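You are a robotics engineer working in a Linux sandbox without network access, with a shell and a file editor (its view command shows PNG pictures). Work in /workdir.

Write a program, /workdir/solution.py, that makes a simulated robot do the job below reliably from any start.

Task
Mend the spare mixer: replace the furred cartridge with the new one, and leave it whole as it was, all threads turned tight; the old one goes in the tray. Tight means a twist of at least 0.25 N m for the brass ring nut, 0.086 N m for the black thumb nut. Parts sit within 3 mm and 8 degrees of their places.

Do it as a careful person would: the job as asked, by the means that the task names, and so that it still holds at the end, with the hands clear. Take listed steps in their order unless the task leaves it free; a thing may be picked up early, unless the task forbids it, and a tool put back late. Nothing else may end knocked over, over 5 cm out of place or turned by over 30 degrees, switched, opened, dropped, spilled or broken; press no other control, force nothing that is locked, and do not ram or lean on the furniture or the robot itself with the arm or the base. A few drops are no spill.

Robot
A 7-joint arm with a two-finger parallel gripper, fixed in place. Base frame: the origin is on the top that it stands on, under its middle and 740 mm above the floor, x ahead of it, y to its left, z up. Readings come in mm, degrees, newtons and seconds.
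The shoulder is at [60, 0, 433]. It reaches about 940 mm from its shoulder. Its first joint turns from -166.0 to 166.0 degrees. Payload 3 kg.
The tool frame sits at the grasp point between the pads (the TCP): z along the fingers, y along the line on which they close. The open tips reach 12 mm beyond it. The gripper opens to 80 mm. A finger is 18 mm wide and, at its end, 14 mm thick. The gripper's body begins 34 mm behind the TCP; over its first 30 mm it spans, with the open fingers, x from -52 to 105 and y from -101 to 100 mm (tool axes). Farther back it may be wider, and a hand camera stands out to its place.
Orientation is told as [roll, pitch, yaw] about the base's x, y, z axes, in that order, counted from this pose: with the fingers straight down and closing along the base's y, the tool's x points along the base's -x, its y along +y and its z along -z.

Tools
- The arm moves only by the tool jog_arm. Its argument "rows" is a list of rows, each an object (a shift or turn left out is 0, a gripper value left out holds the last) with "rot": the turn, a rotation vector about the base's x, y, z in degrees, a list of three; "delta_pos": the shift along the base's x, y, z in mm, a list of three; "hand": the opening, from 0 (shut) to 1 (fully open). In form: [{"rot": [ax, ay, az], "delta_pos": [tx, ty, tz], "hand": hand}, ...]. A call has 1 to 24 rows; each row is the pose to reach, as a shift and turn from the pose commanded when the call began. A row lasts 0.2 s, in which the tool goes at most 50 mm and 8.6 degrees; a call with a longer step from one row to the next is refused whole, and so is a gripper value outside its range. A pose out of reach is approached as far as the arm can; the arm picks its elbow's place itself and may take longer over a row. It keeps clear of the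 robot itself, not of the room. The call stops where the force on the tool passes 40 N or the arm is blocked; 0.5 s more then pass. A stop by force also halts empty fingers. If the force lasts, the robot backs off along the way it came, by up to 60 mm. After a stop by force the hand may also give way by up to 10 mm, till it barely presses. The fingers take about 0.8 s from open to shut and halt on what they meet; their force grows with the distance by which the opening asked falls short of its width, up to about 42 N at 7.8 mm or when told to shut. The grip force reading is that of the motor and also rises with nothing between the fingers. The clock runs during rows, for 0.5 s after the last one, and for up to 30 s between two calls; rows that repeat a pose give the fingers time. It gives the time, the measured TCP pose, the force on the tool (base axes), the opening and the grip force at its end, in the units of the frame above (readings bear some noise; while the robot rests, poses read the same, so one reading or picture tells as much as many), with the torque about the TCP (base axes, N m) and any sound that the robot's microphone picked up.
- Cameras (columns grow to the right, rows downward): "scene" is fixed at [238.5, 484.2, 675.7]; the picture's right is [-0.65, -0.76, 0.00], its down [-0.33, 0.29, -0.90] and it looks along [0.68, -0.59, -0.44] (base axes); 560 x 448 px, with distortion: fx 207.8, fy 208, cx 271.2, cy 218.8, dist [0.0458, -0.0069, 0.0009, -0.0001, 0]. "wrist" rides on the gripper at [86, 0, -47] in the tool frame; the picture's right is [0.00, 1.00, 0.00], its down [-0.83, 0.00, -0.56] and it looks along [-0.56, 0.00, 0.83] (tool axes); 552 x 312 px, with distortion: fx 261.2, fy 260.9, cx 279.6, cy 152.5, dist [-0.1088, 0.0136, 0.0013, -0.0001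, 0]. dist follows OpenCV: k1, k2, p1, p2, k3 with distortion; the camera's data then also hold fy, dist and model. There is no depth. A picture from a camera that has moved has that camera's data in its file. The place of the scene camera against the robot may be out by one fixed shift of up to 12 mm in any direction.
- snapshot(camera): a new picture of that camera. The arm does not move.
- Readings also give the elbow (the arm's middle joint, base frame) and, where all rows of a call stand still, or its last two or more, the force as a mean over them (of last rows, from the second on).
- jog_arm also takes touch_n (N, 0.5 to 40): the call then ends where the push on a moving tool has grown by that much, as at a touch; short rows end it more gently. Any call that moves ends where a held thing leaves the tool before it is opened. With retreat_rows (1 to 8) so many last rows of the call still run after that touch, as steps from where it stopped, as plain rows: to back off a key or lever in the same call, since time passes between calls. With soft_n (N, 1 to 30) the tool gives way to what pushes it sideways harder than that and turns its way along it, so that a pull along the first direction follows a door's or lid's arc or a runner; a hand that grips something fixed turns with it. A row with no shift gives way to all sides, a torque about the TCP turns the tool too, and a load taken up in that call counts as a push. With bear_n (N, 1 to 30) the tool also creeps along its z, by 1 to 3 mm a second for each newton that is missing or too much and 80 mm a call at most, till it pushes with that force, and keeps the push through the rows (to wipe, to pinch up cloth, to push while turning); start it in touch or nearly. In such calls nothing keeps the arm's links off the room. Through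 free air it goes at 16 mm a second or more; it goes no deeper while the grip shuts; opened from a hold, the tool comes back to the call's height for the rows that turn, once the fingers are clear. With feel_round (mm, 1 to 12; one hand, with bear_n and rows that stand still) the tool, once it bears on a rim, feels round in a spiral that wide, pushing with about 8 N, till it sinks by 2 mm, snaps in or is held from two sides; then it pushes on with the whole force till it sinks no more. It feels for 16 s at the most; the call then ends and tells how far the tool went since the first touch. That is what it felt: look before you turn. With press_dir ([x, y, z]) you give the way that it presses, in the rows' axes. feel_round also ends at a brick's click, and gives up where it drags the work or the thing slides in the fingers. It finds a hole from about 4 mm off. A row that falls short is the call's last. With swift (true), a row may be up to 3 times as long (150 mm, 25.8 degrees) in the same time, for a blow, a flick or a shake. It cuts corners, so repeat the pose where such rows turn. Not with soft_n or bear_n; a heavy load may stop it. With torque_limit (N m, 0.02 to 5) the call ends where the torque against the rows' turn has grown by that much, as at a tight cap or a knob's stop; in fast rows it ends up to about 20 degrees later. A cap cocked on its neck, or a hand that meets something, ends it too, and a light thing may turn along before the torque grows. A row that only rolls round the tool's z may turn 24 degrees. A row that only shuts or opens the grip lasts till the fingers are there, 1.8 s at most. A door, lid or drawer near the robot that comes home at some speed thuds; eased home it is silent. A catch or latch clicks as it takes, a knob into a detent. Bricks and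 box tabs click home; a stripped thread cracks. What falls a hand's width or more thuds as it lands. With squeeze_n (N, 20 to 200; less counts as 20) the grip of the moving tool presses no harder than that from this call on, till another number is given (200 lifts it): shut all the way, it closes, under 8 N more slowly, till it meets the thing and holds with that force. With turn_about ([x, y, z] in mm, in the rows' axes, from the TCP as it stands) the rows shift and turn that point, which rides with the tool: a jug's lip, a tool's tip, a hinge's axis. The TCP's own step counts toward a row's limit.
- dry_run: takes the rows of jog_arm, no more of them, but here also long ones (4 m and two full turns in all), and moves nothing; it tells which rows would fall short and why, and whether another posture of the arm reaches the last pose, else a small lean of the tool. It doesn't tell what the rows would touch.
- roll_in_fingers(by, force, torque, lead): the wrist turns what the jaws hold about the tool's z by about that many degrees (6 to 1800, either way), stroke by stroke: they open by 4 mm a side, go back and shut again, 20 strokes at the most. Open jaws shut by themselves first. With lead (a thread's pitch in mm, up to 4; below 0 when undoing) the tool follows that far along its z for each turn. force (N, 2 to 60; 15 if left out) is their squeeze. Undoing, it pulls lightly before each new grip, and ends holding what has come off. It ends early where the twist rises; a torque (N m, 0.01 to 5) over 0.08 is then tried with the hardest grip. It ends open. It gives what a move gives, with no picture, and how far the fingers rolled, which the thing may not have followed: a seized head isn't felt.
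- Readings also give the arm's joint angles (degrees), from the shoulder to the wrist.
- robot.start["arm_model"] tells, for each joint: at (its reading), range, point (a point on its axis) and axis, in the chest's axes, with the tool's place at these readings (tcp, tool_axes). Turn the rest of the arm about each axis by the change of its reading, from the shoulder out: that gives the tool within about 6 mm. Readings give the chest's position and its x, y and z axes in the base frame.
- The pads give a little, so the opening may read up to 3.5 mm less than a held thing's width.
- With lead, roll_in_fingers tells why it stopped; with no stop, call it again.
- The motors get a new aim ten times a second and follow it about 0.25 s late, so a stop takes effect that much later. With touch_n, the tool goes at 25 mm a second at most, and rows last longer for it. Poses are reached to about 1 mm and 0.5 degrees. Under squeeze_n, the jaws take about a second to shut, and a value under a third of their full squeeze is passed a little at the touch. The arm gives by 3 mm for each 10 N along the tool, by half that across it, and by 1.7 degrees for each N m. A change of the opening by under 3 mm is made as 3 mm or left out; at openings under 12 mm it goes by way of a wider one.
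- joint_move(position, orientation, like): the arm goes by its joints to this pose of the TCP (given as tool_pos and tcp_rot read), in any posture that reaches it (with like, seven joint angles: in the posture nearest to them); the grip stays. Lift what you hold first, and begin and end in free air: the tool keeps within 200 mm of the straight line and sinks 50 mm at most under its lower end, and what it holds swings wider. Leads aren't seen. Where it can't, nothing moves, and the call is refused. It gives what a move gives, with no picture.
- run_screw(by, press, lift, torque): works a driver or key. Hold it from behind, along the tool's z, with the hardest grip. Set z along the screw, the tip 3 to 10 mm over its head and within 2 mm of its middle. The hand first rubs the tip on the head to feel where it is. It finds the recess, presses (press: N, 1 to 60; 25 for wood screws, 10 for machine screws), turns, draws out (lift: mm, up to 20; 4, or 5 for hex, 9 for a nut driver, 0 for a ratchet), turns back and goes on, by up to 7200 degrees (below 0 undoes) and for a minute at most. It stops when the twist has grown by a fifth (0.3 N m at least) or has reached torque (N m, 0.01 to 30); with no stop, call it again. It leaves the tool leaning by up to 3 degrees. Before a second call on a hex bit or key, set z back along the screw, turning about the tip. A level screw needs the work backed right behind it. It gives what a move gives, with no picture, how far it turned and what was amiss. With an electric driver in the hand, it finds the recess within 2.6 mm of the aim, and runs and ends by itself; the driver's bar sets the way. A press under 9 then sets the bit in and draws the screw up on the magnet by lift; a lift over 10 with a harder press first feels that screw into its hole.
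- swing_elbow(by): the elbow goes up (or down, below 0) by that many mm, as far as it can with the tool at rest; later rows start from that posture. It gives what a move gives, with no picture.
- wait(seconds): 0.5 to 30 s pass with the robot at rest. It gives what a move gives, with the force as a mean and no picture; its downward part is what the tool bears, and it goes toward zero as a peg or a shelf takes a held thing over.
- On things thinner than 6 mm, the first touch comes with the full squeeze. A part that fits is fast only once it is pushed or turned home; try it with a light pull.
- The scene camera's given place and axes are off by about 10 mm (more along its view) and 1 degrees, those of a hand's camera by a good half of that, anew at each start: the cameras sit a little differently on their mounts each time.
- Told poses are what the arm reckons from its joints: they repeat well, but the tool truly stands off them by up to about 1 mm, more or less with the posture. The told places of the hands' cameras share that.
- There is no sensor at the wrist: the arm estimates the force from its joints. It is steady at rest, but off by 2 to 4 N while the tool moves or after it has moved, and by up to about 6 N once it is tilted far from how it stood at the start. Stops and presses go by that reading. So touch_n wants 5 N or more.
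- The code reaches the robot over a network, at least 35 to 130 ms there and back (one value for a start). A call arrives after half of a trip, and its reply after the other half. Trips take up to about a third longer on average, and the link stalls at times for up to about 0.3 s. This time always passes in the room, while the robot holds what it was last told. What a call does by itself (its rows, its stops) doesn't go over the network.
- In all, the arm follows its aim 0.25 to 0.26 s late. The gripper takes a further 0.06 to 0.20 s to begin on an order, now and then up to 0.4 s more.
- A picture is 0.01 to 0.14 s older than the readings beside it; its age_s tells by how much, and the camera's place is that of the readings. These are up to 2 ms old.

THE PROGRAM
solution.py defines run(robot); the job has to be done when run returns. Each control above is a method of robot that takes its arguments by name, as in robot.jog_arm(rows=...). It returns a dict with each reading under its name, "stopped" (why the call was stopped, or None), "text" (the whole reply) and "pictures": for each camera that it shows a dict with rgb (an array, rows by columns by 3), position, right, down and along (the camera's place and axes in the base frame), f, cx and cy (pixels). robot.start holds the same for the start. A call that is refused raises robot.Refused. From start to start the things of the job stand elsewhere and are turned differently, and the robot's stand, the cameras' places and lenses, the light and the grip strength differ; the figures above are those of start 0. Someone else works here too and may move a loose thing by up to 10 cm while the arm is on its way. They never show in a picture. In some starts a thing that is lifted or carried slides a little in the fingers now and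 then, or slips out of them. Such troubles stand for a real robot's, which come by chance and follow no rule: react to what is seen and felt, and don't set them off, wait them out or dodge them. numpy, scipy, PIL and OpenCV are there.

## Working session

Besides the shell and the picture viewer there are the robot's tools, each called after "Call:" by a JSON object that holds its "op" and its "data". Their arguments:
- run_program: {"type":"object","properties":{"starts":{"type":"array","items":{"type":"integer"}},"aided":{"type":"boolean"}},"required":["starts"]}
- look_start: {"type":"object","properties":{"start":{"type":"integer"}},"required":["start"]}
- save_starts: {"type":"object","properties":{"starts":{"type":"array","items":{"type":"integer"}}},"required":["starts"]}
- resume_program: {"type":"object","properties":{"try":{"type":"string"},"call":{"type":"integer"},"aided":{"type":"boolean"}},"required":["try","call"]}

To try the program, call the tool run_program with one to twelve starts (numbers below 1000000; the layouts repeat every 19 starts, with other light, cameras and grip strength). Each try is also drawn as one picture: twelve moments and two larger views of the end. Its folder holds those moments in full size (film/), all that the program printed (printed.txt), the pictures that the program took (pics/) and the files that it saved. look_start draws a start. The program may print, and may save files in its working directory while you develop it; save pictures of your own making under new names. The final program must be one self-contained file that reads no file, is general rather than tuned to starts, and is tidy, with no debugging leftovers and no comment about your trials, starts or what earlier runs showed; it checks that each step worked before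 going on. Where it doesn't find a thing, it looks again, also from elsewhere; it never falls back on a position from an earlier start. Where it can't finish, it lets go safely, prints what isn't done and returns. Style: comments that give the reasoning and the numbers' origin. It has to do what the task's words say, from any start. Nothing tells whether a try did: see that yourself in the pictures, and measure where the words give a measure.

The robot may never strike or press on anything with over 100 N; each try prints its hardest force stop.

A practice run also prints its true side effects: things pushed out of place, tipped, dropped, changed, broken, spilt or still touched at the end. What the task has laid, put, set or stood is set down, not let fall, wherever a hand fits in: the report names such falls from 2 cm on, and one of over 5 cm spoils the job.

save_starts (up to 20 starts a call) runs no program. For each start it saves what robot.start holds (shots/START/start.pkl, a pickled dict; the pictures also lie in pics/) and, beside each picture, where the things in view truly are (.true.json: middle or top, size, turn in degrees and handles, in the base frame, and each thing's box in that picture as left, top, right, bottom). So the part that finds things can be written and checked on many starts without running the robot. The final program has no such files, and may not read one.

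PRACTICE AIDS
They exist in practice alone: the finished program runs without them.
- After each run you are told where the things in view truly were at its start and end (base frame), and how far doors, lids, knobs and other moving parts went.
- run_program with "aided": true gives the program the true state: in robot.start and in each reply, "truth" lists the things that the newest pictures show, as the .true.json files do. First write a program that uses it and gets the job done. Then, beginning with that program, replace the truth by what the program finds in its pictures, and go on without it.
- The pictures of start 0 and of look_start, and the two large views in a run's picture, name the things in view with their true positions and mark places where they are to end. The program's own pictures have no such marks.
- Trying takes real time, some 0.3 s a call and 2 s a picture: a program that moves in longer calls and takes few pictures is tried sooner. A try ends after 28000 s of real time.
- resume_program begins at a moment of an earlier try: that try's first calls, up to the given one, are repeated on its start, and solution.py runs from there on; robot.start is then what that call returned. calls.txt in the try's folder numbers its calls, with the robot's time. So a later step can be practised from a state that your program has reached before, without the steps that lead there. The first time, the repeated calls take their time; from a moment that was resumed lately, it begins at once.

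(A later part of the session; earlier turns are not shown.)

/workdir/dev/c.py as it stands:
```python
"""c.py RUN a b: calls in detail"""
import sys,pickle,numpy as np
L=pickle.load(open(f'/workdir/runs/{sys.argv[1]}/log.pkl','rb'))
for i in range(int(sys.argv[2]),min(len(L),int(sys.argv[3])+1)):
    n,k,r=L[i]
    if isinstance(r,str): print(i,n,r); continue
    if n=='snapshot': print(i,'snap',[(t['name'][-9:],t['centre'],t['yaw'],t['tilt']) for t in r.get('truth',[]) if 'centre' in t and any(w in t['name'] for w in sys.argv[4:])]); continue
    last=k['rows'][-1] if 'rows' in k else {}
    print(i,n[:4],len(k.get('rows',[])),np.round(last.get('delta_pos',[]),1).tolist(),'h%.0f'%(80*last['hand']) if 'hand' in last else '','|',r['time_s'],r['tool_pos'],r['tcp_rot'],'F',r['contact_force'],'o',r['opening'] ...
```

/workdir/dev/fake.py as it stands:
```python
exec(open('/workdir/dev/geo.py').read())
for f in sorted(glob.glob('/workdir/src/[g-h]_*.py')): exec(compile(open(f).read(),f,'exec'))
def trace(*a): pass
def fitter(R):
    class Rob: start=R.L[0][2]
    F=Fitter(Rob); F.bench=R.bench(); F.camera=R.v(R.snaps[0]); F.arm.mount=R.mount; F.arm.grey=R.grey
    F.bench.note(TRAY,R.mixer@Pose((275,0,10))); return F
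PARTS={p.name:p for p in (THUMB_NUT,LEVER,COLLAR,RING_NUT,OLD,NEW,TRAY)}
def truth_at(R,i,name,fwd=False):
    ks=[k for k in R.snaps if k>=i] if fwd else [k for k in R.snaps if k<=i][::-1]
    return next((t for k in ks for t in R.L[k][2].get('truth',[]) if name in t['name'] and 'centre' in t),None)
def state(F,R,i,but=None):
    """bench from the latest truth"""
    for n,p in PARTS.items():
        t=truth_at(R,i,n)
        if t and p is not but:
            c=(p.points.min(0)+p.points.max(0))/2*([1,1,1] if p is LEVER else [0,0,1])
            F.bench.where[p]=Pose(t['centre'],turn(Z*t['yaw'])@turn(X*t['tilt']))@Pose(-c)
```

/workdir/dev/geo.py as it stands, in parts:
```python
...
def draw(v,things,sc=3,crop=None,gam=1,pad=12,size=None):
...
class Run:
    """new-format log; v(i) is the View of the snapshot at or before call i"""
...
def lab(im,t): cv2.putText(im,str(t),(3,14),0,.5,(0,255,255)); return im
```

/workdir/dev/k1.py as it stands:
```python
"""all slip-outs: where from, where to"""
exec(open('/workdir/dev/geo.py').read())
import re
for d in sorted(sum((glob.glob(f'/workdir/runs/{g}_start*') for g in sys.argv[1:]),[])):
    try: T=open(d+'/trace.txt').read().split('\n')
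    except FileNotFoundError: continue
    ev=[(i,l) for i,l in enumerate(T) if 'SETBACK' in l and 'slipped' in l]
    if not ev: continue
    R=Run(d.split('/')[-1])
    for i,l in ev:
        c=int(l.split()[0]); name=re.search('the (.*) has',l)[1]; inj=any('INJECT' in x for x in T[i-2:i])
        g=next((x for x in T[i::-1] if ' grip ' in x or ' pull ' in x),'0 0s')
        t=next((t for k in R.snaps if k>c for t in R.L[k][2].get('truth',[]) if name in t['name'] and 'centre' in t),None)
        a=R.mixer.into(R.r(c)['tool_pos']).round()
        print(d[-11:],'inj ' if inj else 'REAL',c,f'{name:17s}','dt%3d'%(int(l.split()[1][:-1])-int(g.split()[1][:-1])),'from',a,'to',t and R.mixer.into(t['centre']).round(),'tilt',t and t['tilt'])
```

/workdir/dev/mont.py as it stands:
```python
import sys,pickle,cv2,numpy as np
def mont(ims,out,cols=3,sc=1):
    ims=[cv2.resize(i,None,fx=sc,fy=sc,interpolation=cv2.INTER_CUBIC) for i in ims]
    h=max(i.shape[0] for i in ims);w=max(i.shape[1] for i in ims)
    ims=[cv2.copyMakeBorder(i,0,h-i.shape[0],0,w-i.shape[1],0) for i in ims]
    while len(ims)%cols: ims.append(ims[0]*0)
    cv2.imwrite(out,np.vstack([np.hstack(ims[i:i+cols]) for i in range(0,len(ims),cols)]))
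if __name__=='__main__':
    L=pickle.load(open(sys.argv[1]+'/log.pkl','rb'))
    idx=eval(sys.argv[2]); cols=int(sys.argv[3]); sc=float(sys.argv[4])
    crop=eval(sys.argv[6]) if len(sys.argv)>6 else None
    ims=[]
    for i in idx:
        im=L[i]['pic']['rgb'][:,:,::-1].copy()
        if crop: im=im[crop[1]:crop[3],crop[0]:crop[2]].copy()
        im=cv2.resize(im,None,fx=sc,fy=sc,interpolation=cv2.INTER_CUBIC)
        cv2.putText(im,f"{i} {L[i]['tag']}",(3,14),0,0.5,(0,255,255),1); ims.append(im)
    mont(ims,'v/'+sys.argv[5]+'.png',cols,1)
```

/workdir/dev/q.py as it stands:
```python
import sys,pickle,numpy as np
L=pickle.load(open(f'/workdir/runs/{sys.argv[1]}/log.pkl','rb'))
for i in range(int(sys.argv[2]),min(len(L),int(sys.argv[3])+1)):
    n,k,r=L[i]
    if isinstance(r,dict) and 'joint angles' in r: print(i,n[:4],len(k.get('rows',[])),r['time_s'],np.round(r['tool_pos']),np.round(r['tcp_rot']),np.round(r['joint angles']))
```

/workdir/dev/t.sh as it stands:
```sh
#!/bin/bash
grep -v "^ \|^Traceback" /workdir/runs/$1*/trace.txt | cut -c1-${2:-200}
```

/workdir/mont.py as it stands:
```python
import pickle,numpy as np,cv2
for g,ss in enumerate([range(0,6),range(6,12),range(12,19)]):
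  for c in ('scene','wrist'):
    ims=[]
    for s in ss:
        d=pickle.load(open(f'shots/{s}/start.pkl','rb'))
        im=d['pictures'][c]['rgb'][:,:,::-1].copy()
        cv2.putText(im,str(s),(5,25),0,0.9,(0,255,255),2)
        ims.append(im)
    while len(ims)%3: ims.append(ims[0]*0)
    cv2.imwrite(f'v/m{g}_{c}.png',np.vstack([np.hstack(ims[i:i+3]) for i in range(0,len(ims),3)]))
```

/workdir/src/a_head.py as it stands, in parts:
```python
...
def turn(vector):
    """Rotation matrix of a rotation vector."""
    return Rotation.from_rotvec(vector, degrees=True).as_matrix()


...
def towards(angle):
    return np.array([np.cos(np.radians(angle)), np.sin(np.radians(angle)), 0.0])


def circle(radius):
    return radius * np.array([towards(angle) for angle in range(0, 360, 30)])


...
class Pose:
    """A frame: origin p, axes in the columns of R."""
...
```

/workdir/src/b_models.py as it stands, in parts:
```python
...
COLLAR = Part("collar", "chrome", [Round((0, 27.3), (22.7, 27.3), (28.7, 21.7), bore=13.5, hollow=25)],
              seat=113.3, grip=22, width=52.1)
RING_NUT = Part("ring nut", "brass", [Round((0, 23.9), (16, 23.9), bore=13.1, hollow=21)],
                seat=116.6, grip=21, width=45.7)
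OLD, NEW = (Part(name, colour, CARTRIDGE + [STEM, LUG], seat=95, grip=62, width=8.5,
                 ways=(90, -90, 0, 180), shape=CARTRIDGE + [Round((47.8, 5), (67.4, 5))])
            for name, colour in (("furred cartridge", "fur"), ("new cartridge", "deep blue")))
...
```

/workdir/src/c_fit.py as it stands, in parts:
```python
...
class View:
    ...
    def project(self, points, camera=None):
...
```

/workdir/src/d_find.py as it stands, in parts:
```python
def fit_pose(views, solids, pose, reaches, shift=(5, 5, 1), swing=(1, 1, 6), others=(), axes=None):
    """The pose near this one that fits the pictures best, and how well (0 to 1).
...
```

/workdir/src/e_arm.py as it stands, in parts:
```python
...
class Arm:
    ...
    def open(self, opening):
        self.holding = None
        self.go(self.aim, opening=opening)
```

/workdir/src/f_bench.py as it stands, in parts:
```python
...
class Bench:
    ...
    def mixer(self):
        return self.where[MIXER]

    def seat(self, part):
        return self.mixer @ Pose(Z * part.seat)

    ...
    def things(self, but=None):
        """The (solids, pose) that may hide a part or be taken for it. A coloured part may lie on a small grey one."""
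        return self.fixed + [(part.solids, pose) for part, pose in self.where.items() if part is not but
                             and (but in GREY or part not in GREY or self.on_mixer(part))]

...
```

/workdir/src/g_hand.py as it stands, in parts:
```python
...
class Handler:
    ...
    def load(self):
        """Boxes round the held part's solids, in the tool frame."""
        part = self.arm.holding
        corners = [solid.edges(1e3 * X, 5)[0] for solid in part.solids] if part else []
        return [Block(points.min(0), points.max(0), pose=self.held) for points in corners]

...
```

```bash
cd /workdir && python dev/k1.py 028 2>&1 | cut -c1-220 | tail -40; dev/t.sh 028_start145 200 | tail -42
```

```text
28_start141 inj  61 thumb nut         dt  8 from [-99. -14. 102.] to [-91.  -9.  17.] tilt 0
28_start141 inj  184 furred cartridge  dt  8 from [152.  97. 120.] to [118. 169.  17.] tilt 90
28_start142 inj  67 thumb nut         dt  7 from [  0.  69. 161.] to [ 13. 120.   9.] tilt 86
28_start142 inj  115 collar            dt  9 from [  0.  58. 199.] to [ -1.  14. 155.] tilt 40
28_start143 inj  146 ring nut          dt  8 from [ 52. -34. 156.] to None tilt None
28_start144 inj  167 furred cartridge  dt  6 from [ 68.  69. 120.] to [ 12. 196.  18.] tilt 90
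28_start144 inj  269 new cartridge     dt  5 from [ 16. -30. 202.] to [-728. -590. -723.] tilt 90
28_start145 inj  32 new cartridge     dt  4 from [164. -93.  57.] to [ 165. -142.   14.] tilt 108
28_start145 inj  141 collar            dt  9 from [ 27. 107. 147.] to [125. 121.  19.] tilt 165
28_start145 inj  209 ring nut          dt 10 from [ 26. 108.  85.] to [ 21. 151.   8.] tilt 180
28_start146 inj  64 thumb nut         dt 12 from [-173.  123.   87.] to [-167.  112.    7.] tilt 0
28_start146 inj  85 lever             dt  7 from [-124.   48.  111.] to [-109.  111.   16.] tilt 180
28_start146 inj  107 collar            dt  7 from [ 91.  62. 122.] to [64. 44. 49.] tilt 0
28_start146 inj  180 ring nut          dt 13 from [118.  78. 116.] to [154. 134.  23.] tilt 126
28_start146 inj  226 new cartridge     dt  3 from [ 160. -114.  102.] to [ 206. -134.   40.] tilt 0
28_start147 inj  64 thumb nut         dt  8 from [-91.  -8. 146.] to [-85.  -4.  17.] tilt 0
28_start147 inj  108 lever             dt  6 from [ 41. 123.  62.] to [ 29. 195.  10.] tilt 175
28_start147 inj  177 ring nut          dt 11 from [ 73. 108. 130.] to [ 55. 162.  21.] tilt 40
28_start147 inj  202 furred cartridge  dt  5 from [ 42.  42. 175.] to [ 25. 135.  17.] tilt 110
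28_start147 inj  306 new cartridge     dt  3 from [110. -68. 114.] to [102. -98.  28.] tilt 90
28_start148 inj  80 lever             dt  7 from [-11. 105. 122.] to [ 98. 215.  16.] tilt 122
28_start149 inj  84 lever             dt  7 from [-84.  -0. 195.] to [-166.  -47.   20.] tilt 175
28_start149 inj  117 collar            dt 12 from [ -70. -141.   67.] to [ 379. -838. -726.] tilt 180
28_start150 inj  80 lever             dt  8 from [-144.   12.   69.] to [-101.   11.   27.] tilt 2
28_start150 inj  122 collar            dt 10 from [161.  14. 138.] to [208. 176.  14.] tilt 180
28_start150 inj  197 furred cartridge  dt  7 from [137. -71. 120.] to [ 111. -159.   17.] tilt 90
28_start150 inj  316 ring nut          dt  4 from [106.  71. 152.] to [114.  77.  30.] tilt 34
28_start150 REAL 338 ring nut          dt  7 from [-162.   79.   84.] to [-115.   66.   18.] tilt 0
28_start150 REAL 479 collar            dt  3 from [ -38. -113.   90.] to [ -154. -1084.  -713.] tilt 90
28_start151 inj  68 thumb nut         dt  7 from [-82.  -1. 160.] to [-74.  16.  19.] tilt 86
28_start152 inj  63 thumb nut         dt 11 from [ 97. 112. 156.] to [143. 149.   7.] tilt 0
28_start152 inj  103 collar            dt  6 from [ 30.  21. 213.] to [ -0.   1. 129.] tilt 0
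28_start152 inj  169 ring nut          dt  7 from [ 49. -50. 155.] to [ 36. -40.  43.] tilt 180
317 562s REFUSED joint_move it found no way there; nothing moved
318 563s !! jog_arm ft_torque: [-0.1, -0.11, 0.0] | out of reach, approached as far as the arm can: row 4 (row 4: joint 5, 6 at its end (1 is at the shoulder); short by 5.0 mm and 7.0 degrees)
319 564s !! jog_arm ft_torque: [0.13, -0.18, -0.06] | out of reach, approached as far as the arm can: row 1 (row 1: joint 5, 6 at its end (1 is at the shoulder); short by 21.0 mm and 1.0 degrees)
320 564s REFUSED joint_move it found no way there; nothing moved
320 564s SETBACK the hand was stopped on its way
321 564s hold ring nut 0.89 0.86 free 0.90 [-0.56 0.09 -0.62] 0.80 False
321 564s put ring nut [438.0 278.5 27.5 -13.9 56.3 13.9] 62.75
322 574s !! jog_arm ft_torque: [-0.06, 0.06, -0.24] | out of reach, approached as far as the arm can: row 12 (row 12: joint 5, 6 at its end (1 is at the shoulder); short by 2.0 mm and 4.0 degrees)
323 575s !! jog_arm ft_torque: [0.22, -0.2, -0.11] | out of reach, approached as far as the arm can: row 1 (row 1: joint 5, 6 at its end (1 is at the shoulder); short by 21.0 mm and 1.0 degrees)
324 575s REFUSED joint_move it found no way there; nothing moved
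325 576s !! jog_arm ft_torque: [-0.01, -0.25, 0.01] | out of reach, approached as far as the arm can: row 3 (row 3: joint 5, 6 at its end (1 is at the shoulder); short by 2.0 mm and 6.0 degrees)
326 577s !! jog_arm ft_torque: [0.11, -0.11, -0.21] | out of reach, approached as far as the arm can: row 1 (row 1: joint 5, 6 at its end (1 is at the shoulder); short by 21.0 mm and 1.0 degrees)
327 577s REFUSED joint_move it found no way there; nothing moved
327 577s SETBACK the hand was stopped on its way
328 577s hold ring nut 0.94 1.05 free 0.92 [-0.69 0.09 0.25] 1.15 False
328 577s put ring nut [354.3 212.5 37.5 -55.7 16.1 73.9] 67.51
329 589s !! jog_arm ft_torque: [0.26, -0.08, -0.01] | out of reach, approached as far as the arm can: row 15 (row 15: joint 5, 6 at its end (1 is at the shoulder); short by 3.0 mm and 10.0 degrees)
330 590s !! jog_arm ft_torque: [0.07, 0.03, -0.12] | out of reach, approached as far as the arm can: row 1 (row 1: joint 5, 6 at its end (1 is at the shoulder); short by 28.0 mm and 0.0 degrees)
331 590s REFUSED joint_move it found no way there; nothing moved
332 591s !! jog_arm ft_torque: [0.17, 0.0, -0.06] | out of reach, approached as far as the arm can: row 3 (row 3: joint 5, 6 at its end (1 is at the shoulder); short by 1.0 mm and 5.0 degrees)
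333 592s !! jog_arm ft_torque: [0.14, 0.16, -0.14] | out of reach, approached as far as the arm can: row 1 (row 1: joint 5, 6 at its end (1 is at the shoulder); short by 28.0 mm and 0.0 degrees)
334 592s REFUSED joint_move it found no way there; nothing moved
334 592s SETBACK the hand was stopped on its way
335 592s hold ring nut 0.86 0.93 free 0.87 [-0.67 0.10 -0.42] 0.74 False
335 592s put ring nut [453.1 233.6 27.5 -13.9 56.3 13.9] 70.28
336 604s !! jog_arm ft_torque: [0.23, -0.17, -0.1] | out of reach, approached as far as the arm can: row 14 (row 14: joint 5, 6 at its end (1 is at the shoulder); short by 5.0 mm and 9.0 degrees)
337 605s !! jog_arm ft_torque: [0.23, -0.16, -0.02] | out of reach, approached as far as the arm can: row 1 (row 1: joint 5, 6 at its end (1 is at the shoulder); short by 21.0 mm and 1.0 degrees)
338 605s REFUSED joint_move it found no way there; nothing moved
339 607s !! jog_arm ft_torque: [0.09, -0.35, -0.04] | out of reach, approached as far as the arm can: row 3 (row 3: joint 5, 6 at its end (1 is at the shoulder); short by 2.0 mm and 6.0 degrees)
340 607s !! jog_arm ft_torque: [0.04, -0.1, -0.14] | out of reach, approached as far as the arm can: row 1 (row 1: joint 5, 6 at its end (1 is at the shoulder); short by 21.0 mm and 1.0 degrees)
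341 607s REFUSED joint_move it found no way there; nothing moved
341 607s SETBACK the hand was stopped on its way
341 607s TROUBLE 6 tries with the ring nut have failed
342 607s hold ring nut 0.89 0.86 free 0.90 [-0.67 0.09 0.30] 1.17 False
342 607s put ring nut [122.2 407.1 27.5 -56.3 -13.9 103.9] 72.43
343 622s !! jog_arm ft_torque: [0.23, 0.29, -0.12] | out of reach, approached as far as the arm can: row 24 (row 24: joint 5, 6 at its end (1 is at the shoulder); short by 16.0 mm and 6.0 degrees)
344 622s !! jog_arm ft_torque: [-0.03, 0.18, -0.03] | out of reach, approached as far as the arm can: row 1 (row 1: joint 5, 6 at its end (1 is at the shoulder); short by 25.0 mm and 1.0 degrees)
345 622s REFUSED joint_move it found no way there; nothing moved
346 624s !! jog_arm ft_torque: [0.16, -0.16, -0.05] | out of reach, approached as far as the arm can: row 3 (row 3: joint 5, 6 at its end (1 is at the shoulder); short by 16.0 mm and 1.0 degrees)
347 624s !! jog_arm ft_torque: [0.28, -0.15, 0.08] | out of reach, approached as far as the arm can: row 1 (row 1: joint 5, 6 at its end (1 is at the shoulder); short by 25.0 mm and 1.0 degrees)
348 624s REFUSED joint_move it found no way there; nothing moved
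348 624s END cpu 122.20
```

```bash
cd /workdir && grep -n "" runs/028_start145/trace.txt | awk -F'[: ]' '$2>=272 && $2<=304' | cut -c1-210; python dev/q.py 028_start145 272 304 | cut -c1-200; python - <<'E'
import pickle
L=pickle.load(open('/workdir/runs/028_start145/log.pkl','rb'))
print(L[0][2]['arm_model']['range'])
E
```

```text
134:272 493s press 157.70 146.88 (-1.40 -6.70 25.40) None
135:273 494s press 157.70 144.42 (-2.50 -8.80 30.80) None
136:276 496s hold new cartridge 0.66 0.31 free 0.69 [0.25 0.15 0.19] 1.87 False
137:282 502s confirm mixer 0.75 1 [0.34 0.13 -0.00] -0.23
138:286 507s confirm mixer 0.57 1 [-0.54 0.22 -0.00] -0.25
139:287 507s seated new cartridge 0.71 (1 1) [-0.04 0.66 -0.52] 0.71 1.23
140:287 507s pick ring nut [139.0 440.8 21.0 20.3 5.52 105.3] 45.70
141:291 515s confirm ring nut 0.85 1 [0.01 -0.22 0.00] 0.00
142:293 516s confirm ring nut 0.83 1 [0.14 -0.14 0.00] 0.00
143:299 524s grip ring nut 46.20 [0.02 0.06 -0.00 -0.28 -0.10 -0.33]
144:300 525s put ring nut [342.0 209.5 37.5 -41.8 -40.2 133.9] 53.57
145:301 534s !! jog_arm ft_torque: [0.16, 0.05, 0.11] | out of reach, approached as far as the arm can: row 18 (row 18: joint 5, 6 at its end (1 is at the shoulder); short by 8.0 mm and 6.0 degrees)
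146:302 535s !! jog_arm ft_torque: [0.32, -0.04, 0.03] | out of reach, approached as far as the arm can: row 1 (row 1: joint 5, 6, 7 at its end (1 is at the shoulder); short by 29.0 mm and 0.0 degrees)
147:303 535s REFUSED joint_move it found no way there; nothing moved
148:304 537s !! jog_arm ft_torque: [0.29, 0.2, 0.09] | out of reach, approached as far as the arm can: row 7 (row 7: joint 6, 7 at its end (1 is at the shoulder); short by 14.0 mm and 5.0 degrees)
272 jog_ 2 493.0 [291. 421. 158.] [   0.    0. -180.] [  60.   21.    1.  140.   -2.   20. -117.]
273 jog_ 2 493.9 [291. 422. 158.] [   0.    0. -180.] [  60.   21.    1.  140.   -2.   20. -117.]
274 jog_ 1 494.7 [291. 422. 158.] [   0.    0. -180.] [  60.   21.    1.  140.   -2.   20. -117.]
275 jog_ 1 495.5 [291. 421. 158.] [   0.    0. -180.] [  60.   20.    1.  140.   -2.   20. -117.]
277 jog_ 1 496.7 [291. 421. 158.] [   0.    0. -180.] [  60.   20.    1.  140.   -2.   20. -117.]
278 jog_ 1 497.6 [289. 421. 158.] [   0.    0. -180.] [  60.   20.    1.  140.   -2.   20. -117.]
279 jog_ 4 499.0 [290. 421. 208.] [   0.    0. -180.] [  59.   12.    2.  141.   -2.   26. -117.]
280 jog_ 8 501.2 [290. 421. 231.] [  0.   0. 150.] [ 60.   9.   1. 141.  -1.  30. -88.]
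281 jog_ 1 502.0 [290. 421. 226.] [  0.   0. 150.] [ 60.  10.   1. 141.  -1.  29. -88.]
284 jog_ 16 505.9 [290. 421. 231.] [ 0.  0. 45.] [ 73.   9. -11. 142.   4.  29.  13.]
285 jog_ 1 506.7 [290. 421. 226.] [ 0.  0. 45.] [ 73.  10. -11. 142.   5.  29.  12.]
288 jog_ 15 512.4 [144. 422. 226.] [  0. -21. 106.] [ 71.   4.  16. 154.  68.   6. -86.]
289 join 0 513.6 [144. 422. 225.] [  0. -21. 105.] [ 87.   4.  -0. 154.  70.   7. -88.]
290 jog_ 4 514.9 [144. 422.  72.] [  0. -21. 106.] [  92.   34.   -7.  134.  127.   13. -145.]
292 jog_ 1 515.8 [143. 428.  58.] [  0. -21. 105.] [  92.   37.   -7.  132.  128.   14. -145.]
294 jog_ 1 517.1 [142. 430.  49.] [  0. -21. 105.] [  93.   38.   -8.  131.  130.   15. -146.]
295 jog_ 2 518.1 [142. 431.  49.] [ -0. -21. 105.] [  94.   39.   -8.  131.  131.   14. -147.]
296 jog_ 2 519.1 [142. 430.  50.] [  0. -21. 105.] [  93.   38.   -8.  131.  130.   15. -146.]
297 jog_ 2 520.1 [142. 430.  48.] [  0. -21. 105.] [  93.   39.   -8.  131.  130.   14. -146.]
298 jog_ 8 522.2 [139. 440.  21.] [  0. -21. 105.] [  94.   44.   -9.  126.  132.   16. -146.]
299 jog_ 2 523.6 [139. 440.  21.] [  0. -21. 105.] [  94.   44.   -9.  126.  132.   16. -146.]
300 jog_ 4 525.0 [144. 426.  58.] [  0. -21. 105.] [  93.   37.   -8.  132.  129.   14. -145.]
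301 jog_ 24 534.0 [244. 242. 115.] [ -9.  39. 124.] [ 110.   51.  -29.  127.  164.  -33. -206.]
302 jog_ 6 534.8 [244. 241. 125.] [ -9.  39. 124.] [ 110.   49.  -29.  129.  163.  -33. -206.]
304 jog_ 10 536.9 [295. 181. 100.] [ -4.  53. 130.] [ 110.   64.  -32.  127.  161.  -33. -208.]
[[-164.0, 164.0], [-99.0, 99.0], [-164.0, 164.0], [6.0, 174.0], [-164.0, 164.0], [-33.0, 179.0], [-209.0, 119.0]]
```

```bash
cd /workdir && dev/t.sh 028_start148 230 | awk '$1>=78' | head -50; cat dev/zz.py; python dev/c.py 028_start148 81 153 lever | grep snap | head -5
```

```text
79 158s put lever [357.8 179.8 14.2 -0.00 -0.00 15.4] 34.99
79 158s INJECT lever
80 161s !! jog_arm ft_torque: [-0.16, -0.07, 0.11] | heard: thud | INJECTED: left the tool
80 161s SETBACK the lever has slipped out of the fingers
86 168s sight lever ((0.57 [516.0 14.5 19.7] 30.00) (0.49 [370.9 175.2 23.6] 175.50) (0.44 [437.6 79.4 34.8] 0.39))
86 168s ground 0.36 0.49 0.50 0.13
86 168s examine lever [0.52] [438.1 78.5 36.9] 0.13 135.65
88 180s sight lever ((0.17 [479.5 18.5 41.4] 20.19) (0.17 [484.7 24.7 43.9] 31.30) (0.17 [502.8 -85.7 -0.00] 0.61))
88 180s ground 0.15 0.28 0.50 97.43
88 180s examine lever [0.46 0.00] [529.5 3.53 28.2] 97.43 -148.45
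92 201s sight lever ()
92 201s ground 0.33 0.39 0.50 169.98
92 201s examine lever [0.50 0.00 0.00] [372.0 175.2 21.0] 169.98 42.22
95 219s sight lever ((0.31 [447.9 118.3 43.5] 30.49) (0.30 [462.3 118.3 54.0] 89.57) (0.25 [439.0 95.6 54.6] 90.17))
95 219s ground 0.22 0.28 0.50 1.21
95 219s examine lever [0.31 0.00 0.00 0.00] [373.0 176.1 2.15] 1.21 -133.99
98 245s sight lever ((0.41 [483.6 149.8 57.5] 174.88) (0.35 [477.3 144.3 41.1] 20.05) (0.33 [560.0 106.6 57.8] 175.03))
101 268s sight lever ((0.47 [599.2 -47.7 23.2] 174.99) (0.37 [594.0 -51.7 7.00] 19.78) (0.36 [592.1 -53.3 0.04] 0.11))
104 278s sight lever ((0.12 [555.4 -114.4 9.4] 28.86) (0.10 [565.4 -96.8 24.4] 174.39) (0.09 [564.8 -104.7 -3.02] 0.21))
106 285s sight lever ((0.44 [620.8 -1.84 6.08] 30.93) (0.41 [615.2 4.51 23.3] 174.82) (0.40 [605.6 15.1 6.20] 20.01))
106 285s ground 0.30 0.44 0.50 31.39
106 285s examine lever [0.45] [621.5 -2.37 4.31] 31.39 39.56
110 299s sight lever ()
110 299s ground 0.19 0.29 0.50 168.76
110 299s examine lever [0.34 0.00] [615.3 3.18 27.9] 168.76 -142.29
112 311s sight lever ()
112 311s ground 0.18 0.27 0.50 87.39
112 311s examine lever [0.45 0.00 0.00] [609.4 10.8 16.8] 87.39 -140.24
115 330s sight lever ((0.36 [771.2 139.8 22.8] 175.11) (0.36 [772.2 134.0 9.9] 29.84) (0.30 [766.9 136.7 6.57] 19.98))
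118 341s sight lever ((0.45 [744.6 161.7 10.2] 30.16) (0.30 [750.6 172.8 20.4] 29.56) (0.30 [765.5 195.2 19.9] 89.88))
121 354s sight lever ()
123 360s sight lever ((0.44 [710.6 108.9 9.0] 29.21) (0.42 [710.3 123.3 10.9] 31.03) (0.41 [705.7 115.0 20.7] 90.41))
123 360s ground 0.32 0.48 0.50 28.59
123 360s examine lever [0.48] [713.9 109.0 6.61] 28.59 43.94
128 371s sight lever ()
128 371s ground 0.27 0.31 0.50 27.33
128 371s examine lever [0.47 0.00] [714.1 109.5 8.71] 27.33 45.13
134 395s sight lever ((0.47 [752.9 166.3 6.72] 29.68) (0.43 [748.3 171.7 23.8] 174.67) (0.42 [751.3 170.2 1.76] 20.81))
134 395s ground 0.30 0.30 0.50 175.86
134 395s examine lever [0.00 0.00 0.42] [749.9 170.2 23.6] 175.86 40.36
137 419s sight lever ((0.60 [632.4 18.8 9.9] 30.04) (0.59 [627.0 22.2 20.0] 30.02) (0.48 [597.8 19.6 29.3] 89.64))
140 437s sight lever ()
142 441s sight lever ()
145 448s sight lever ((0.56 [621.0 21.4 9.8] 29.90) (0.51 [635.9 10.8 -0.23] 0.09) (0.51 [639.9 27.6 7.06] 20.22))
148 464s sight lever ()
150 468s sight lever ()
150 468s TROUBLE the lever is nowhere to be seen
153 472s END cpu 208.15
"""zz.py 'RUN:name:c1,c2' ... : zoom on things by truth"""
exec(open('/workdir/dev/geo.py').read())
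ims=[]
for a in sys.argv[1:]:
    run,name,cs=a.split(':'); R=Run(run); half=55
    for i in map(int,cs.split(',')):
        v=R.v(i); t=dict(centre=eval(name),tilt='?') if name[0]=='[' else next(t for k in [v.i]+R.snaps[R.snaps.index(v.i):] for t in R.L[k][2].get('truth',[]) if name in t['name'] and 'centre' in t)
        c=v.project(np.array(t['centre'])); h=half*v.focal[0]/np.linalg.norm(v.camera.p-t['centre']); s=120/h
        im=cv2.warpAffine((255*(v.rgb[:,:,::-1]/255)**.7).astype('u1'),np.array([[s,0,120-s*c[0]],[0,s,120-s*c[1]]]),(240,240),flags=cv2.INTER_CUBIC)
        ims.append(lab(im,f"{run[-2:]}:{v.i} tilt {t['tilt']}"))
mont(ims,'/workdir/v/a.png',6)
86 snap [('tap lever', [419.0, 313.0, 16.0], 14.0, 122)]
88 snap [('tap lever', [419.0, 313.0, 16.0], 14.0, 122)]
92 snap [('tap lever', [419.0, 313.0, 16.0], 14.0, 122)]
95 snap [('tap lever', [419.0, 313.0, 16.0], 14.0, 122)]
98 snap [('tap lever', [419.0, 313.0, 16.0], 14.0, 122)]
```

```bash
cd /workdir && python dev/c.py 028_start148 81 153 lever | grep snap | cut -c1-60 | tr '\n' ' '; cat dev/geo.py | head -60; cat > /tmp/p1.py <<'E'
exec(open('/workdir/dev/geo.py').read())
R=Run(sys.argv[1]); ims=[]
for i in map(int,sys.argv[3:]):
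    v=R.v(i); im=(255*(v.rgb[:,:,::-1]/255)**.7).astype('u1').copy(); c=v.project(np.array(eval(sys.argv[2]),float)); cv2.circle(im,tuple(map(int,c)),30,(0,255,0),1); ims.append(lab(im,str(i)))
mont(ims,'/workdir/v/a.png',3)
E
python /tmp/p1.py 028_start148 '[419,313,16]' 86 88 98 115 137 145
```

```text
86 snap [('tap lever', [419.0, 313.0, 16.0], 14.0, 122)] 88 snap [('tap lever', [419.0, 313.0, 16.0], 14.0, 122)] 92 snap [('tap lever', [419.0, 313.0, 16.0], 14.0, 122)] 95 snap [('tap lever', [419.0, 313.0, 16.0], 14.0, 122)] 98 snap [('tap lever', [419.0, 313.0, 16.0], 14.0, 122)] 101 snap [('tap lever', [419.0, 313.0, 16.0], 14.0, 122)] 104 snap [('tap lever', [419.0, 313.0, 16.0], 14.0, 122)] 106 snap [('tap lever', [419.0, 313.0, 16.0], 14.0, 122)] 110 snap [('tap lever', [419.0, 313.0, 16.0], 14.0, 122)] 112 snap [('tap lever', [419.0, 313.0, 16.0], 14.0, 122)] 115 snap [('tap lever', [419.0, 313.0, 16.0], 14.0, 122)] 118 snap [('tap lever', [419.0, 313.0, 16.0], 14.0, 122)] 121 snap [('tap lever', [419.0, 313.0, 16.0], 14.0, 122)] 123 snap [('tap lever', [419.0, 313.0, 16.0], 14.0, 122)] 128 snap [('tap lever', [419.0, 313.0, 16.0], 14.0, 122)] 134 snap [('tap lever', [419.0, 313.0, 16.0], 14.0, 122)] 137 snap [('tap lever', [419.0, 313.0, 16.0], 14.0, 122)] 140 snap [('tap lever', [419.0, 313.0, 16.0], 14.0, 122)] 142 snap [('tap lever', [419.0, 313.0, 16.0], 14.0, 122)] 145 snap [('tap lever', [419.0, 313.0, 16.0], 14.0, 122)] 148 snap [('tap lever', [419.0, 313.0, 16.0], 14.0, 122)] 150 snap [('tap lever', [419.0, 313.0, 16.0], 14.0, 122)] import sys,pickle,glob,json,copy
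sys.path.insert(0,'/workdir/dev')
for f in sorted(glob.glob('/workdir/src/[a-f]_*.py')): exec(compile(open(f).read(),f,'exec'))
from mont import mont
R0=np.diag([-1.,1,-1])
def toolpose(r): return Pose(r['tool_pos'],Rotation.from_euler('xyz',r['tcp_rot'],degrees=True).as_matrix()@R0)
def load(run,mount=None):
    V=[]
    for l in pickle.load(open(f'/workdir/runs/{run}/log.pkl','rb')):
        v=View(l['pic'],toolpose(l['reading']),mount,l['reading']['opening']); v.tag=l['tag']; v.T={t['name']:t for t in l['snap'].get('truth',[]) if 'centre' in t}; V.append(v)
    return V
def moved(solids,z):
    out=[copy.copy(s) for s in solids]
    for s in out: s.pose=Pose((0,0,z))@s.pose
    return out
def draw(v,things,sc=3,crop=None,gam=1,pad=12,size=None):
    im=(255*(v.rgb[:,:,::-1]/255)**gam).astype('u1'); P=[v.outline(s,p)[1] for s,p in things]; A=np.vstack(P) if P else np.zeros((0,2))
    if crop is None: crop=(0,0,*v.size)
    if crop=='auto':
        if not len(A): A=np.array([[0,0],v.size])
        c=(A.min(0)+A.max(0))/2; h=(A.max(0)-A.min(0)).max()/2+pad; crop=(max(0,int(c[0]-h)),max(0,int(c[1]-h)),int(c[0]+h),int(c[1]+h))
        if size: sc=size/(2*h)
    im=cv2.resize(im[crop[1]:crop[3],crop[0]:crop[2]],None,fx=sc,fy=sc,interpolation=cv2.INTER_CUBIC)
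    for q in (A-crop[:2]+.5)*sc-.5: cv2.circle(im,(int(round(q[0]*4)),int(round(q[1]*4))),4,(0,255,0),-1,16,2)
    return im
from scipy.spatial import cKDTree
def cal(st):
    p,R,q,S=pickle.load(open('/workdir/dev/cal.pkl','rb'))[st]; return Pose(p,R),Pose(q,S)
def fitdims(make,P,items,reaches=(3,2,2),prior=3):
    """items: (view,pose,others)"""
    P=dict(P); K=list(P)
    for reach in reaches:
        J=[];r=[];W=[]
        for v,pose,oth in items:
            S=make(**P); pts,px,nm=v.outline(S,pose,oth,2)
            if not len(pts): continue
            off,w=v.nearest_edges(px,nm,reach); eye=pose.into(v.camera.p)
            def near(S):
                E=[s.edges(eye,.3) for s in S]; D=np.vstack([e[0] for e in E]); T=np.vstack([e[1] for e in E]); i=cKDTree(D).query(pts)[1]
                q=D[i]+T[i]*np.sum((pts-D[i])*T[i],1)[:,None]; return np.sum((v.project(pose.out(q))-px)*nm,1)
            b=near(S); J.append(np.stack([(near(make(**{**P,k:P[k]+.1}))-b)/.1 for k in K],1)); r.append(-off); W.append(w)
        J=np.vstack(J); r=np.concatenate(r); W=np.concatenate(W); d=np.zeros(len(K))
        for sc in np.geomspace(reach,max(.4,reach/5),6):
            t=W/(1+((r+J@d)/sc)**2)**2; H=J.T@(J*t[:,None])+np.eye(len(K))/prior**2; d=-np.linalg.solve(H,J.T@(t*r))
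        for k,x in zip(K,d): P[k]+=x
    sd=np.sqrt(np.diag(np.linalg.inv(H)))
    print(' '.join(f'{k}={P[k]:.1f}({s:.1f})' for k,s in zip(K,sd)),'score',np.mean(np.minimum(1,2*W)*(abs(r+J@d)<.8)).round(2)); return P
class Run:
    """new-format log; v(i) is the View of the snapshot at or before call i"""
    def __init__(s,name):
        s.dir=glob.glob(f'/workdir/runs/{name}')[0]; s.L=pickle.load(open(s.dir+'/log.pkl','rb')); s.snaps=[i for i,l in enumerate(s.L) if l[0]=='snapshot']
        s.mount=s.grey=None
        try: s.mount,s.mixer,s.grey=[Pose(*x) if isinstance(x,tuple) else x for x in pickle.load(open(f'/tmp/cal_{s.dir.split("/")[-1]}','rb'))]
        except FileNotFoundError:
            V=[s.v(i) for i in s.snaps[:7]]; b=find_board(V[:1]); q,_=find_mixer(V[:4],b); s.mixer,_=calibrate(V,q,[BOARD]+WHOLE,(5,3,2,2)); s.mount=V[0].mount; s.grey=board_grey(V[0],b)
            pickle.dump([(s.mount.p,s.mount.R),(s.mixer.p,s.mixer.R),s.grey],open(f'/tmp/cal_{s.dir.split("/")[-1]}','wb'))
    def r(s,i): return next(l[2] for l in s.L[i::-1] if isinstance(l[2],dict) and 'tool_pos' in l[2])
    def v(s,i):
        i=max(k for k in s.snaps if k<=i); r=s.r(i); p=s.L[i][2]
        v=View(p['pictures']['wrist'],toolpose(r),s.mount,r['opening'],s.grey); v.T={t['name']:t for t in p.get('truth',[]) if 'centre' in t}; v.i=i; return v
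```

View /workdir/v/a.png

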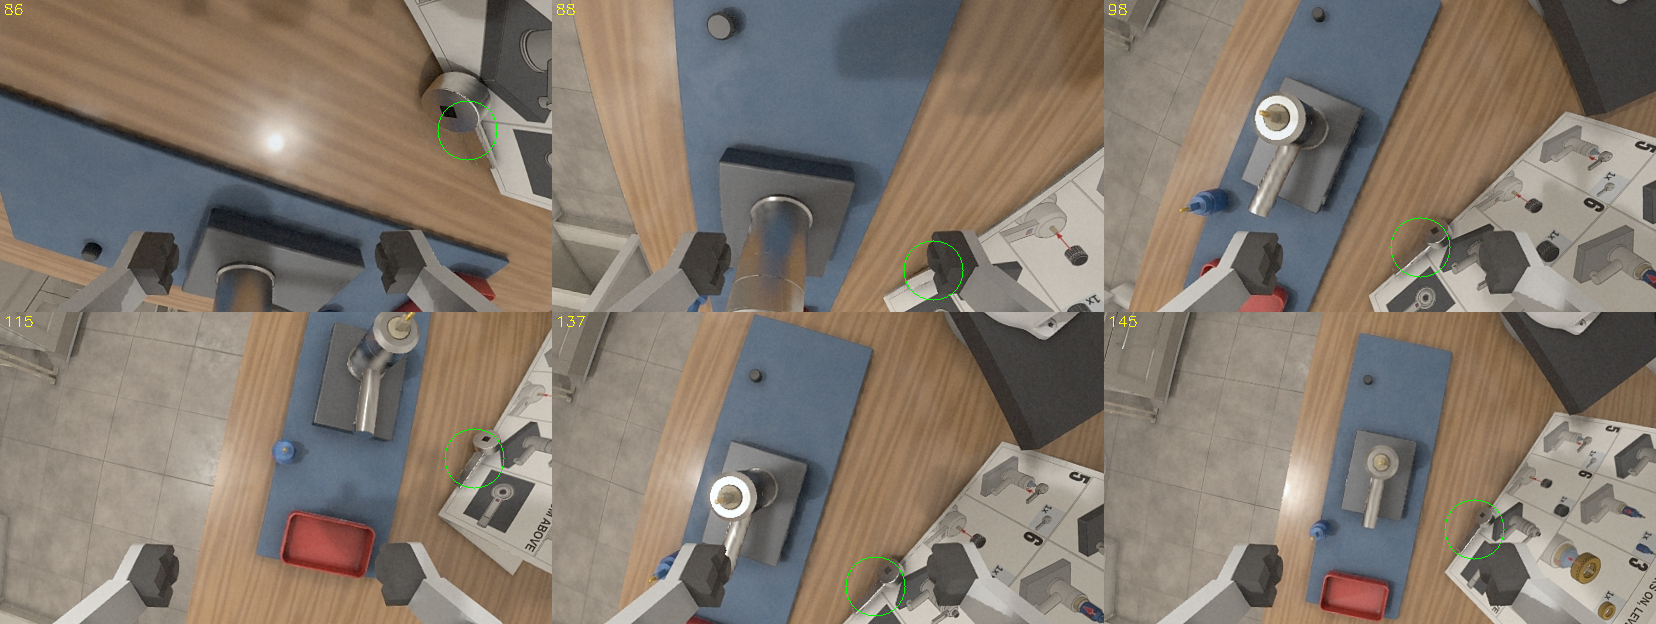

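```bash
cd /workdir && dev/t.sh 028_start151 230 | awk '$1>=66' | head -20; echo; dev/t.sh 028_start142 200 | awk '$1>=114' | head -22; echo; dev/t.sh 028_start146 200 | awk '$1>=178 && $1<=192' | head -20; grep '!!' runs/028_start142/trace.txt | tail -1 | cut -c1-300; python dev/zz.py 028_start151:thumb:76,80,84 028_start142:collar:120,125 028_start146:ring:186
```

```text
67 139s put thumb nut [350.1 309.7 21.5 -0.00 0.00 89.8] 17.68
67 139s INJECT thumb nut
68 142s !! jog_arm ft_torque: [-0.27, 0.11, -0.03] | heard: thud | INJECTED: left the tool
68 142s SETBACK the thumb nut has slipped out of the fingers
75 150s confirm mixer 0.65 1 [-0.00 -0.42 -0.00] -0.37
79 155s confirm mixer 0.68 1 [-0.16 0.34 -0.00] -0.66
80 155s seated thumb nut 0.56 (0.24 0.08) [0.15 0.09 4.10] 70.69 -1.89
83 160s sight thumb nut ((0.57 [273.2 391.7 24.4] 179.84) (0.49 [273.3 395.2 25.4] 140.16) (0.47 [275.8 394.4 14.7] 34.81))
83 160s ground 0.51 0.57 0.42 179.81
83 160s examine thumb nut [0.55] [273.2 391.7 24.1] 180.00 -0.00
83 160s hole 0 0.81 -0.33
86 167s sight thumb nut ((0.63 [282.6 398.0 18.9] 90.19) (0.60 [278.7 394.3 25.5] 139.83) (0.59 [272.7 393.2 14.5] 35.07))
86 167s ground 0.41 0.73 0.42 140.05
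86 167s examine thumb nut [0.69 0.61] [277.5 394.7 23.3] 140.05 141.01
86 167s hole 0 0.71 0.01
86 167s hole 0 0.99 -0.18
86 167s TROUBLE the hand can't get at the thumb nut
89 174s END cpu 39.51

114 222s put collar [-9.2 620.4 22.0 -34.6 20.1 59.8] 42.65
114 222s INJECT collar
115 226s !! jog_arm ft_torque: [-0.03, -0.02, -0.37] | stopped in row 5: the force on the tool passed its limit at 48 N (the readings are from after the stop); the commanded pose is now the measured o
115 226s SETBACK the collar has slipped out of the fingers
121 232s confirm mixer 0.54 1 [-0.48 -0.10 -0.00] -0.62
125 237s confirm mixer 0.71 1 [0.55 -0.40 0.00] -0.14
126 237s seated collar 0.36 (1 1) [-0.47 0.82 29.9] 9.42 0.45
129 253s sight collar ((0.30 [112.5 464.1 49.6] 35.49) (0.24 [88.4 486.9 62.4] 87.32) (0.20 [108.6 477.4 35.5] 0.41))
131 261s sight collar ((0.77 [185.4 378.2 72.5] 139.91) (0.52 [121.6 381.9 63.3] 90.73) (0.45 [215.4 376.8 46.9] 139.75))
131 261s ground 0.24 0.74 0.54 139.94
131 261s examine collar [0.80] [184.8 384.2 73.3] 139.94 177.63
134 271s sight collar ((0.76 [-68.2 341.4 17.3] 32.74) (0.55 [-106.9 329.0 26.1] 88.92) (0.53 [-76.5 328.4 35.9] 140.97))
134 271s ground 0.16 0.45 0.50 139.97
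134 271s examine collar [0.79 0.00] [190.9 384.9 68.2] 139.97 178.31
138 282s sight collar ((0.28 [240.7 445.5 26.7] 87.96) (0.24 [260.8 447.6 37.1] 90.47) (0.24 [162.6 470.1 61.3] 90.68))
138 282s ground 0.14 0.30 0.50 139.96
138 282s examine collar [0.80 0.00 0.02] [190.8 384.9 68.3] 139.96 177.56
141 294s sight collar ((0.43 [243.9 479.9 37.5] 89.64) (0.43 [248.2 480.9 27.6] 89.96) (0.41 [71.8 451.0 61.9] 90.64))
144 303s sight collar ()
147 309s sight collar ((0.31 [286.2 416.1 36.1] 139.24) (0.30 [292.9 423.4 -0.21] 1.04) (0.29 [280.3 429.4 18.7] 33.89))
150 315s sight collar ((0.61 [92.0 509.8 62.4] 89.84) (0.23 [217.2 448.5 62.0] 89.87) (0.20 [215.9 406.2 61.7] 89.69))
154 326s sight collar ((0.29 [66.0 478.6 61.0] 91.07) (0.17 [106.7 494.8 51.5] 33.87) (0.17 [123.1 480.6 71.9] 141.53))

178 352s put ring nut [413.5 512.7 30.9 0.00 0.00 45.3] 20.62
179 358s INJECT ring nut
180 360s SETBACK the ring nut has slipped out of the fingers
186 368s sight ring nut ((0.42 [329.9 540.2 25.5] 88.74) (0.39 [344.1 546.7 1.89] 0.72) (0.35 [343.8 546.5 16.1] 179.31))
186 368s ground 0.37 0.46 0.50 94.65
186 368s examine ring nut [0.46] [333.2 541.4 22.7] 94.65 21.31
190 377s sight ring nut ((0.45 [345.9 549.3 25.2] 136.98) (0.45 [338.0 548.1 10.8] 35.39) (0.34 [318.8 534.3 25.2] 89.42))
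190 377s ground 0.26 0.68 0.50 123.70
190 377s examine ring nut [0.72 0.63] [346.6 546.9 26.7] 123.70 -157.55
192 382s sight tray ((0.51 [518.8 536.5 6.54] 2.43) (0.39 [515.1 539.8 10.2] 2.59))
192 382s ground 0.61 0.52 0.42 2.93
192 382s examine tray [0.90] [519.6 535.6 10.0] 0.00 46.12
115 226s !! jog_arm ft_torque: [-0.03, -0.02, -0.37] | stopped in row 5: the force on the tool passed its limit at 48 N (the readings are from after the stop); the commanded pose is now the measured one | INJECTED: left the tool
```

View /workdir/v/a.png

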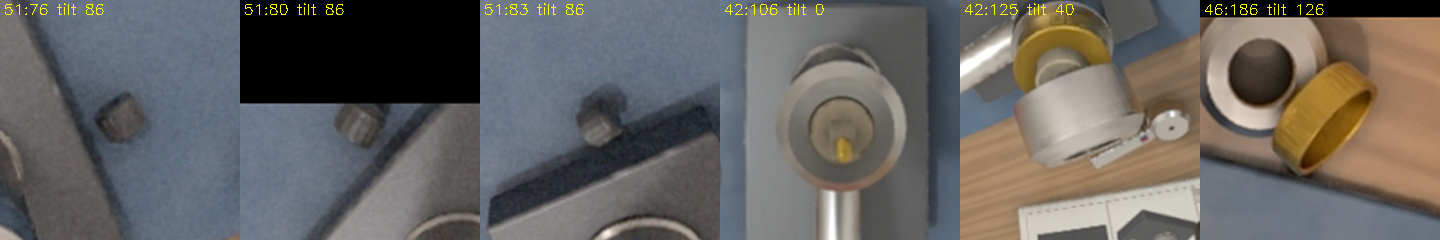

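```bash
cd /workdir && tail -12 dev/geo.py; cat dev/k8.py; cat > /tmp/p2.py <<'E'
exec(open('/workdir/dev/fake.py').read())
import time
R=Run('028_start142'); F=fitter(R); state(F,R,126,COLLAR); b=F.bench
for p in (OLD,RING_NUT): b.where[p]=b.seat(p)
views=[R.v(122),R.v(126)]; print([v.i for v in views]); others=b.things(COLLAR)
for way in range(0,360,30):
    att=turn(40*towards(way)); g=Pose(np.array([126,419,155.])-att@COLLAR.middle,att)
    p,s=fit_pose(views,COLLAR.solids,g,(8,5,3,2),(3,3,3),(3,3,5),others)
    if s>.3: print(way,s,p.p-b.mixer.p,p.tilt); best=p
mont([draw(v,[(COLLAR.solids,best)],1) for v in views],'/workdir/v/a.png',2)
E
python /tmp/p2.py
```

```text
        s.dir=glob.glob(f'/workdir/runs/{name}')[0]; s.L=pickle.load(open(s.dir+'/log.pkl','rb')); s.snaps=[i for i,l in enumerate(s.L) if l[0]=='snapshot']
        s.mount=s.grey=None
        try: s.mount,s.mixer,s.grey=[Pose(*x) if isinstance(x,tuple) else x for x in pickle.load(open(f'/tmp/cal_{s.dir.split("/")[-1]}','rb'))]
        except FileNotFoundError:
            V=[s.v(i) for i in s.snaps[:7]]; b=find_board(V[:1]); q,_=find_mixer(V[:4],b); s.mixer,_=calibrate(V,q,[BOARD]+WHOLE,(5,3,2,2)); s.mount=V[0].mount; s.grey=board_grey(V[0],b)
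            pickle.dump([(s.mount.p,s.mount.R),(s.mixer.p,s.mixer.R),s.grey],open(f'/tmp/cal_{s.dir.split("/")[-1]}','wb'))
    def r(s,i): return next(l[2] for l in s.L[i::-1] if isinstance(l[2],dict) and 'tool_pos' in l[2])
    def v(s,i):
        i=max(k for k in s.snaps if k<=i); r=s.r(i); p=s.L[i][2]
        v=View(p['pictures']['wrist'],toolpose(r),s.mount,r['opening'],s.grey); v.T={t['name']:t for t in p.get('truth',[]) if 'centre' in t}; v.i=i; return v
    def bench(s): return Bench(s.mixer,[s.v(i) for i in s.snaps[:7]])
def lab(im,t): cv2.putText(im,str(t),(3,14),0,.5,(0,255,255)); return im
"""graspability of rest poses: roll from a random spot till blocked or for a random way"""
exec(open('/workdir/dev/fake.py').read())
from multiprocessing import Pool
import time
def one(a):
    run,n=a; R=Run(run); part=PARTS[n]; F=fitter(R); B=F.bench; rng=np.random.default_rng(1)
    order=[OLD,RING_NUT,COLLAR,LEVER,THUMB_NUT]
    for q in order[order.index(OLD if part is NEW else part):]: del B.where[q]
    res=[]; T=0
    def hit(pose): return any(s.holds(pl.into(pose.out(part.points)+.3*Z)).any() for S,pl in B.things(part)+[([BOARD],B.board)] for s in S)
    def at(A,p): return part.resting(A,at_height(p,np.nan_to_num(B.level(p))))
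    while len(res)<30:
        p=R.mixer.out(rng.uniform([-110,-110,0],[160,110,0])); tilt=rng.choice([0,90] if part is NEW else [0,0,180] if part is LEVER else [0,0,180,90])
        A=turn(Z*rng.uniform(0,360))@turn(X*tilt); w=towards(rng.uniform(0,360))
        if hit(at(A,p)): continue
        z=B.level(p)
        for _ in range(int(rng.exponential(50))):
            z2=min(z,np.nanmax(B.levels(p+2*w+circle(part.radius)),initial=0))
            if hit(part.resting(A,at_height(p+2*w,z2))): break
            p=p+2*w; z=z2
        if hit(at(A,p)) or B.inland(p)<20: continue
        B.note(part,at(A,p)); r=9; p0=p; t0=time.time()
        for k in range(6):
            if F.grasp(part): r=k; break
            push=F.nudge(part)
            if not push: break
            w=(push[1]-push[0])[:3]; n_=np.linalg.norm(w); w=w/n_; p=p+w*(n_-7)
            for _ in range(30):
                if hit(at(A,p)): p=p+2*w
            B.note(part,at(A,p))
        T=max(T,time.time()-t0)
        res.append((r,*R.mixer.into(p0)[:2].astype(int).tolist(),int(tilt)))
    return f'{run[-2:]} {n}: {np.bincount([r[0] for r in res],minlength=4)[:4]} {T:.0f}s none {[r[1:] for r in res if r[0]==9]}'
for s in Pool(2).map(one,[(r,n) for r in sys.argv[1:] for n in ('thumb nut','lever','collar','ring nut','new cartridge')],1): print(s)
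[122, 126]
0 0.3343356251716614 [-13.17380044   4.65370498 143.82921914] 33.28223831094819
90 0.3055567443370819 [-21.64970973  -2.10892077 144.81261612] 37.01114105299464
120 0.333658367395401 [-19.01718825  -5.11165413 145.13795616] 35.54466848164513
150 0.31021884083747864 [-18.09144511  -9.43642019 145.1791159 ] 42.15072170205169
240 0.3890637159347534 [ -6.41889774  -6.10884598 144.11568935] 40.428064013027
270 0.8287159204483032 [ -4.54866428  -0.31816567 144.26523125] 40.926130207653195
300 0.575466513633728 [-5.17843147e+00 -1.14097595e-01  1.44482118e+02] 38.87585671446279
```

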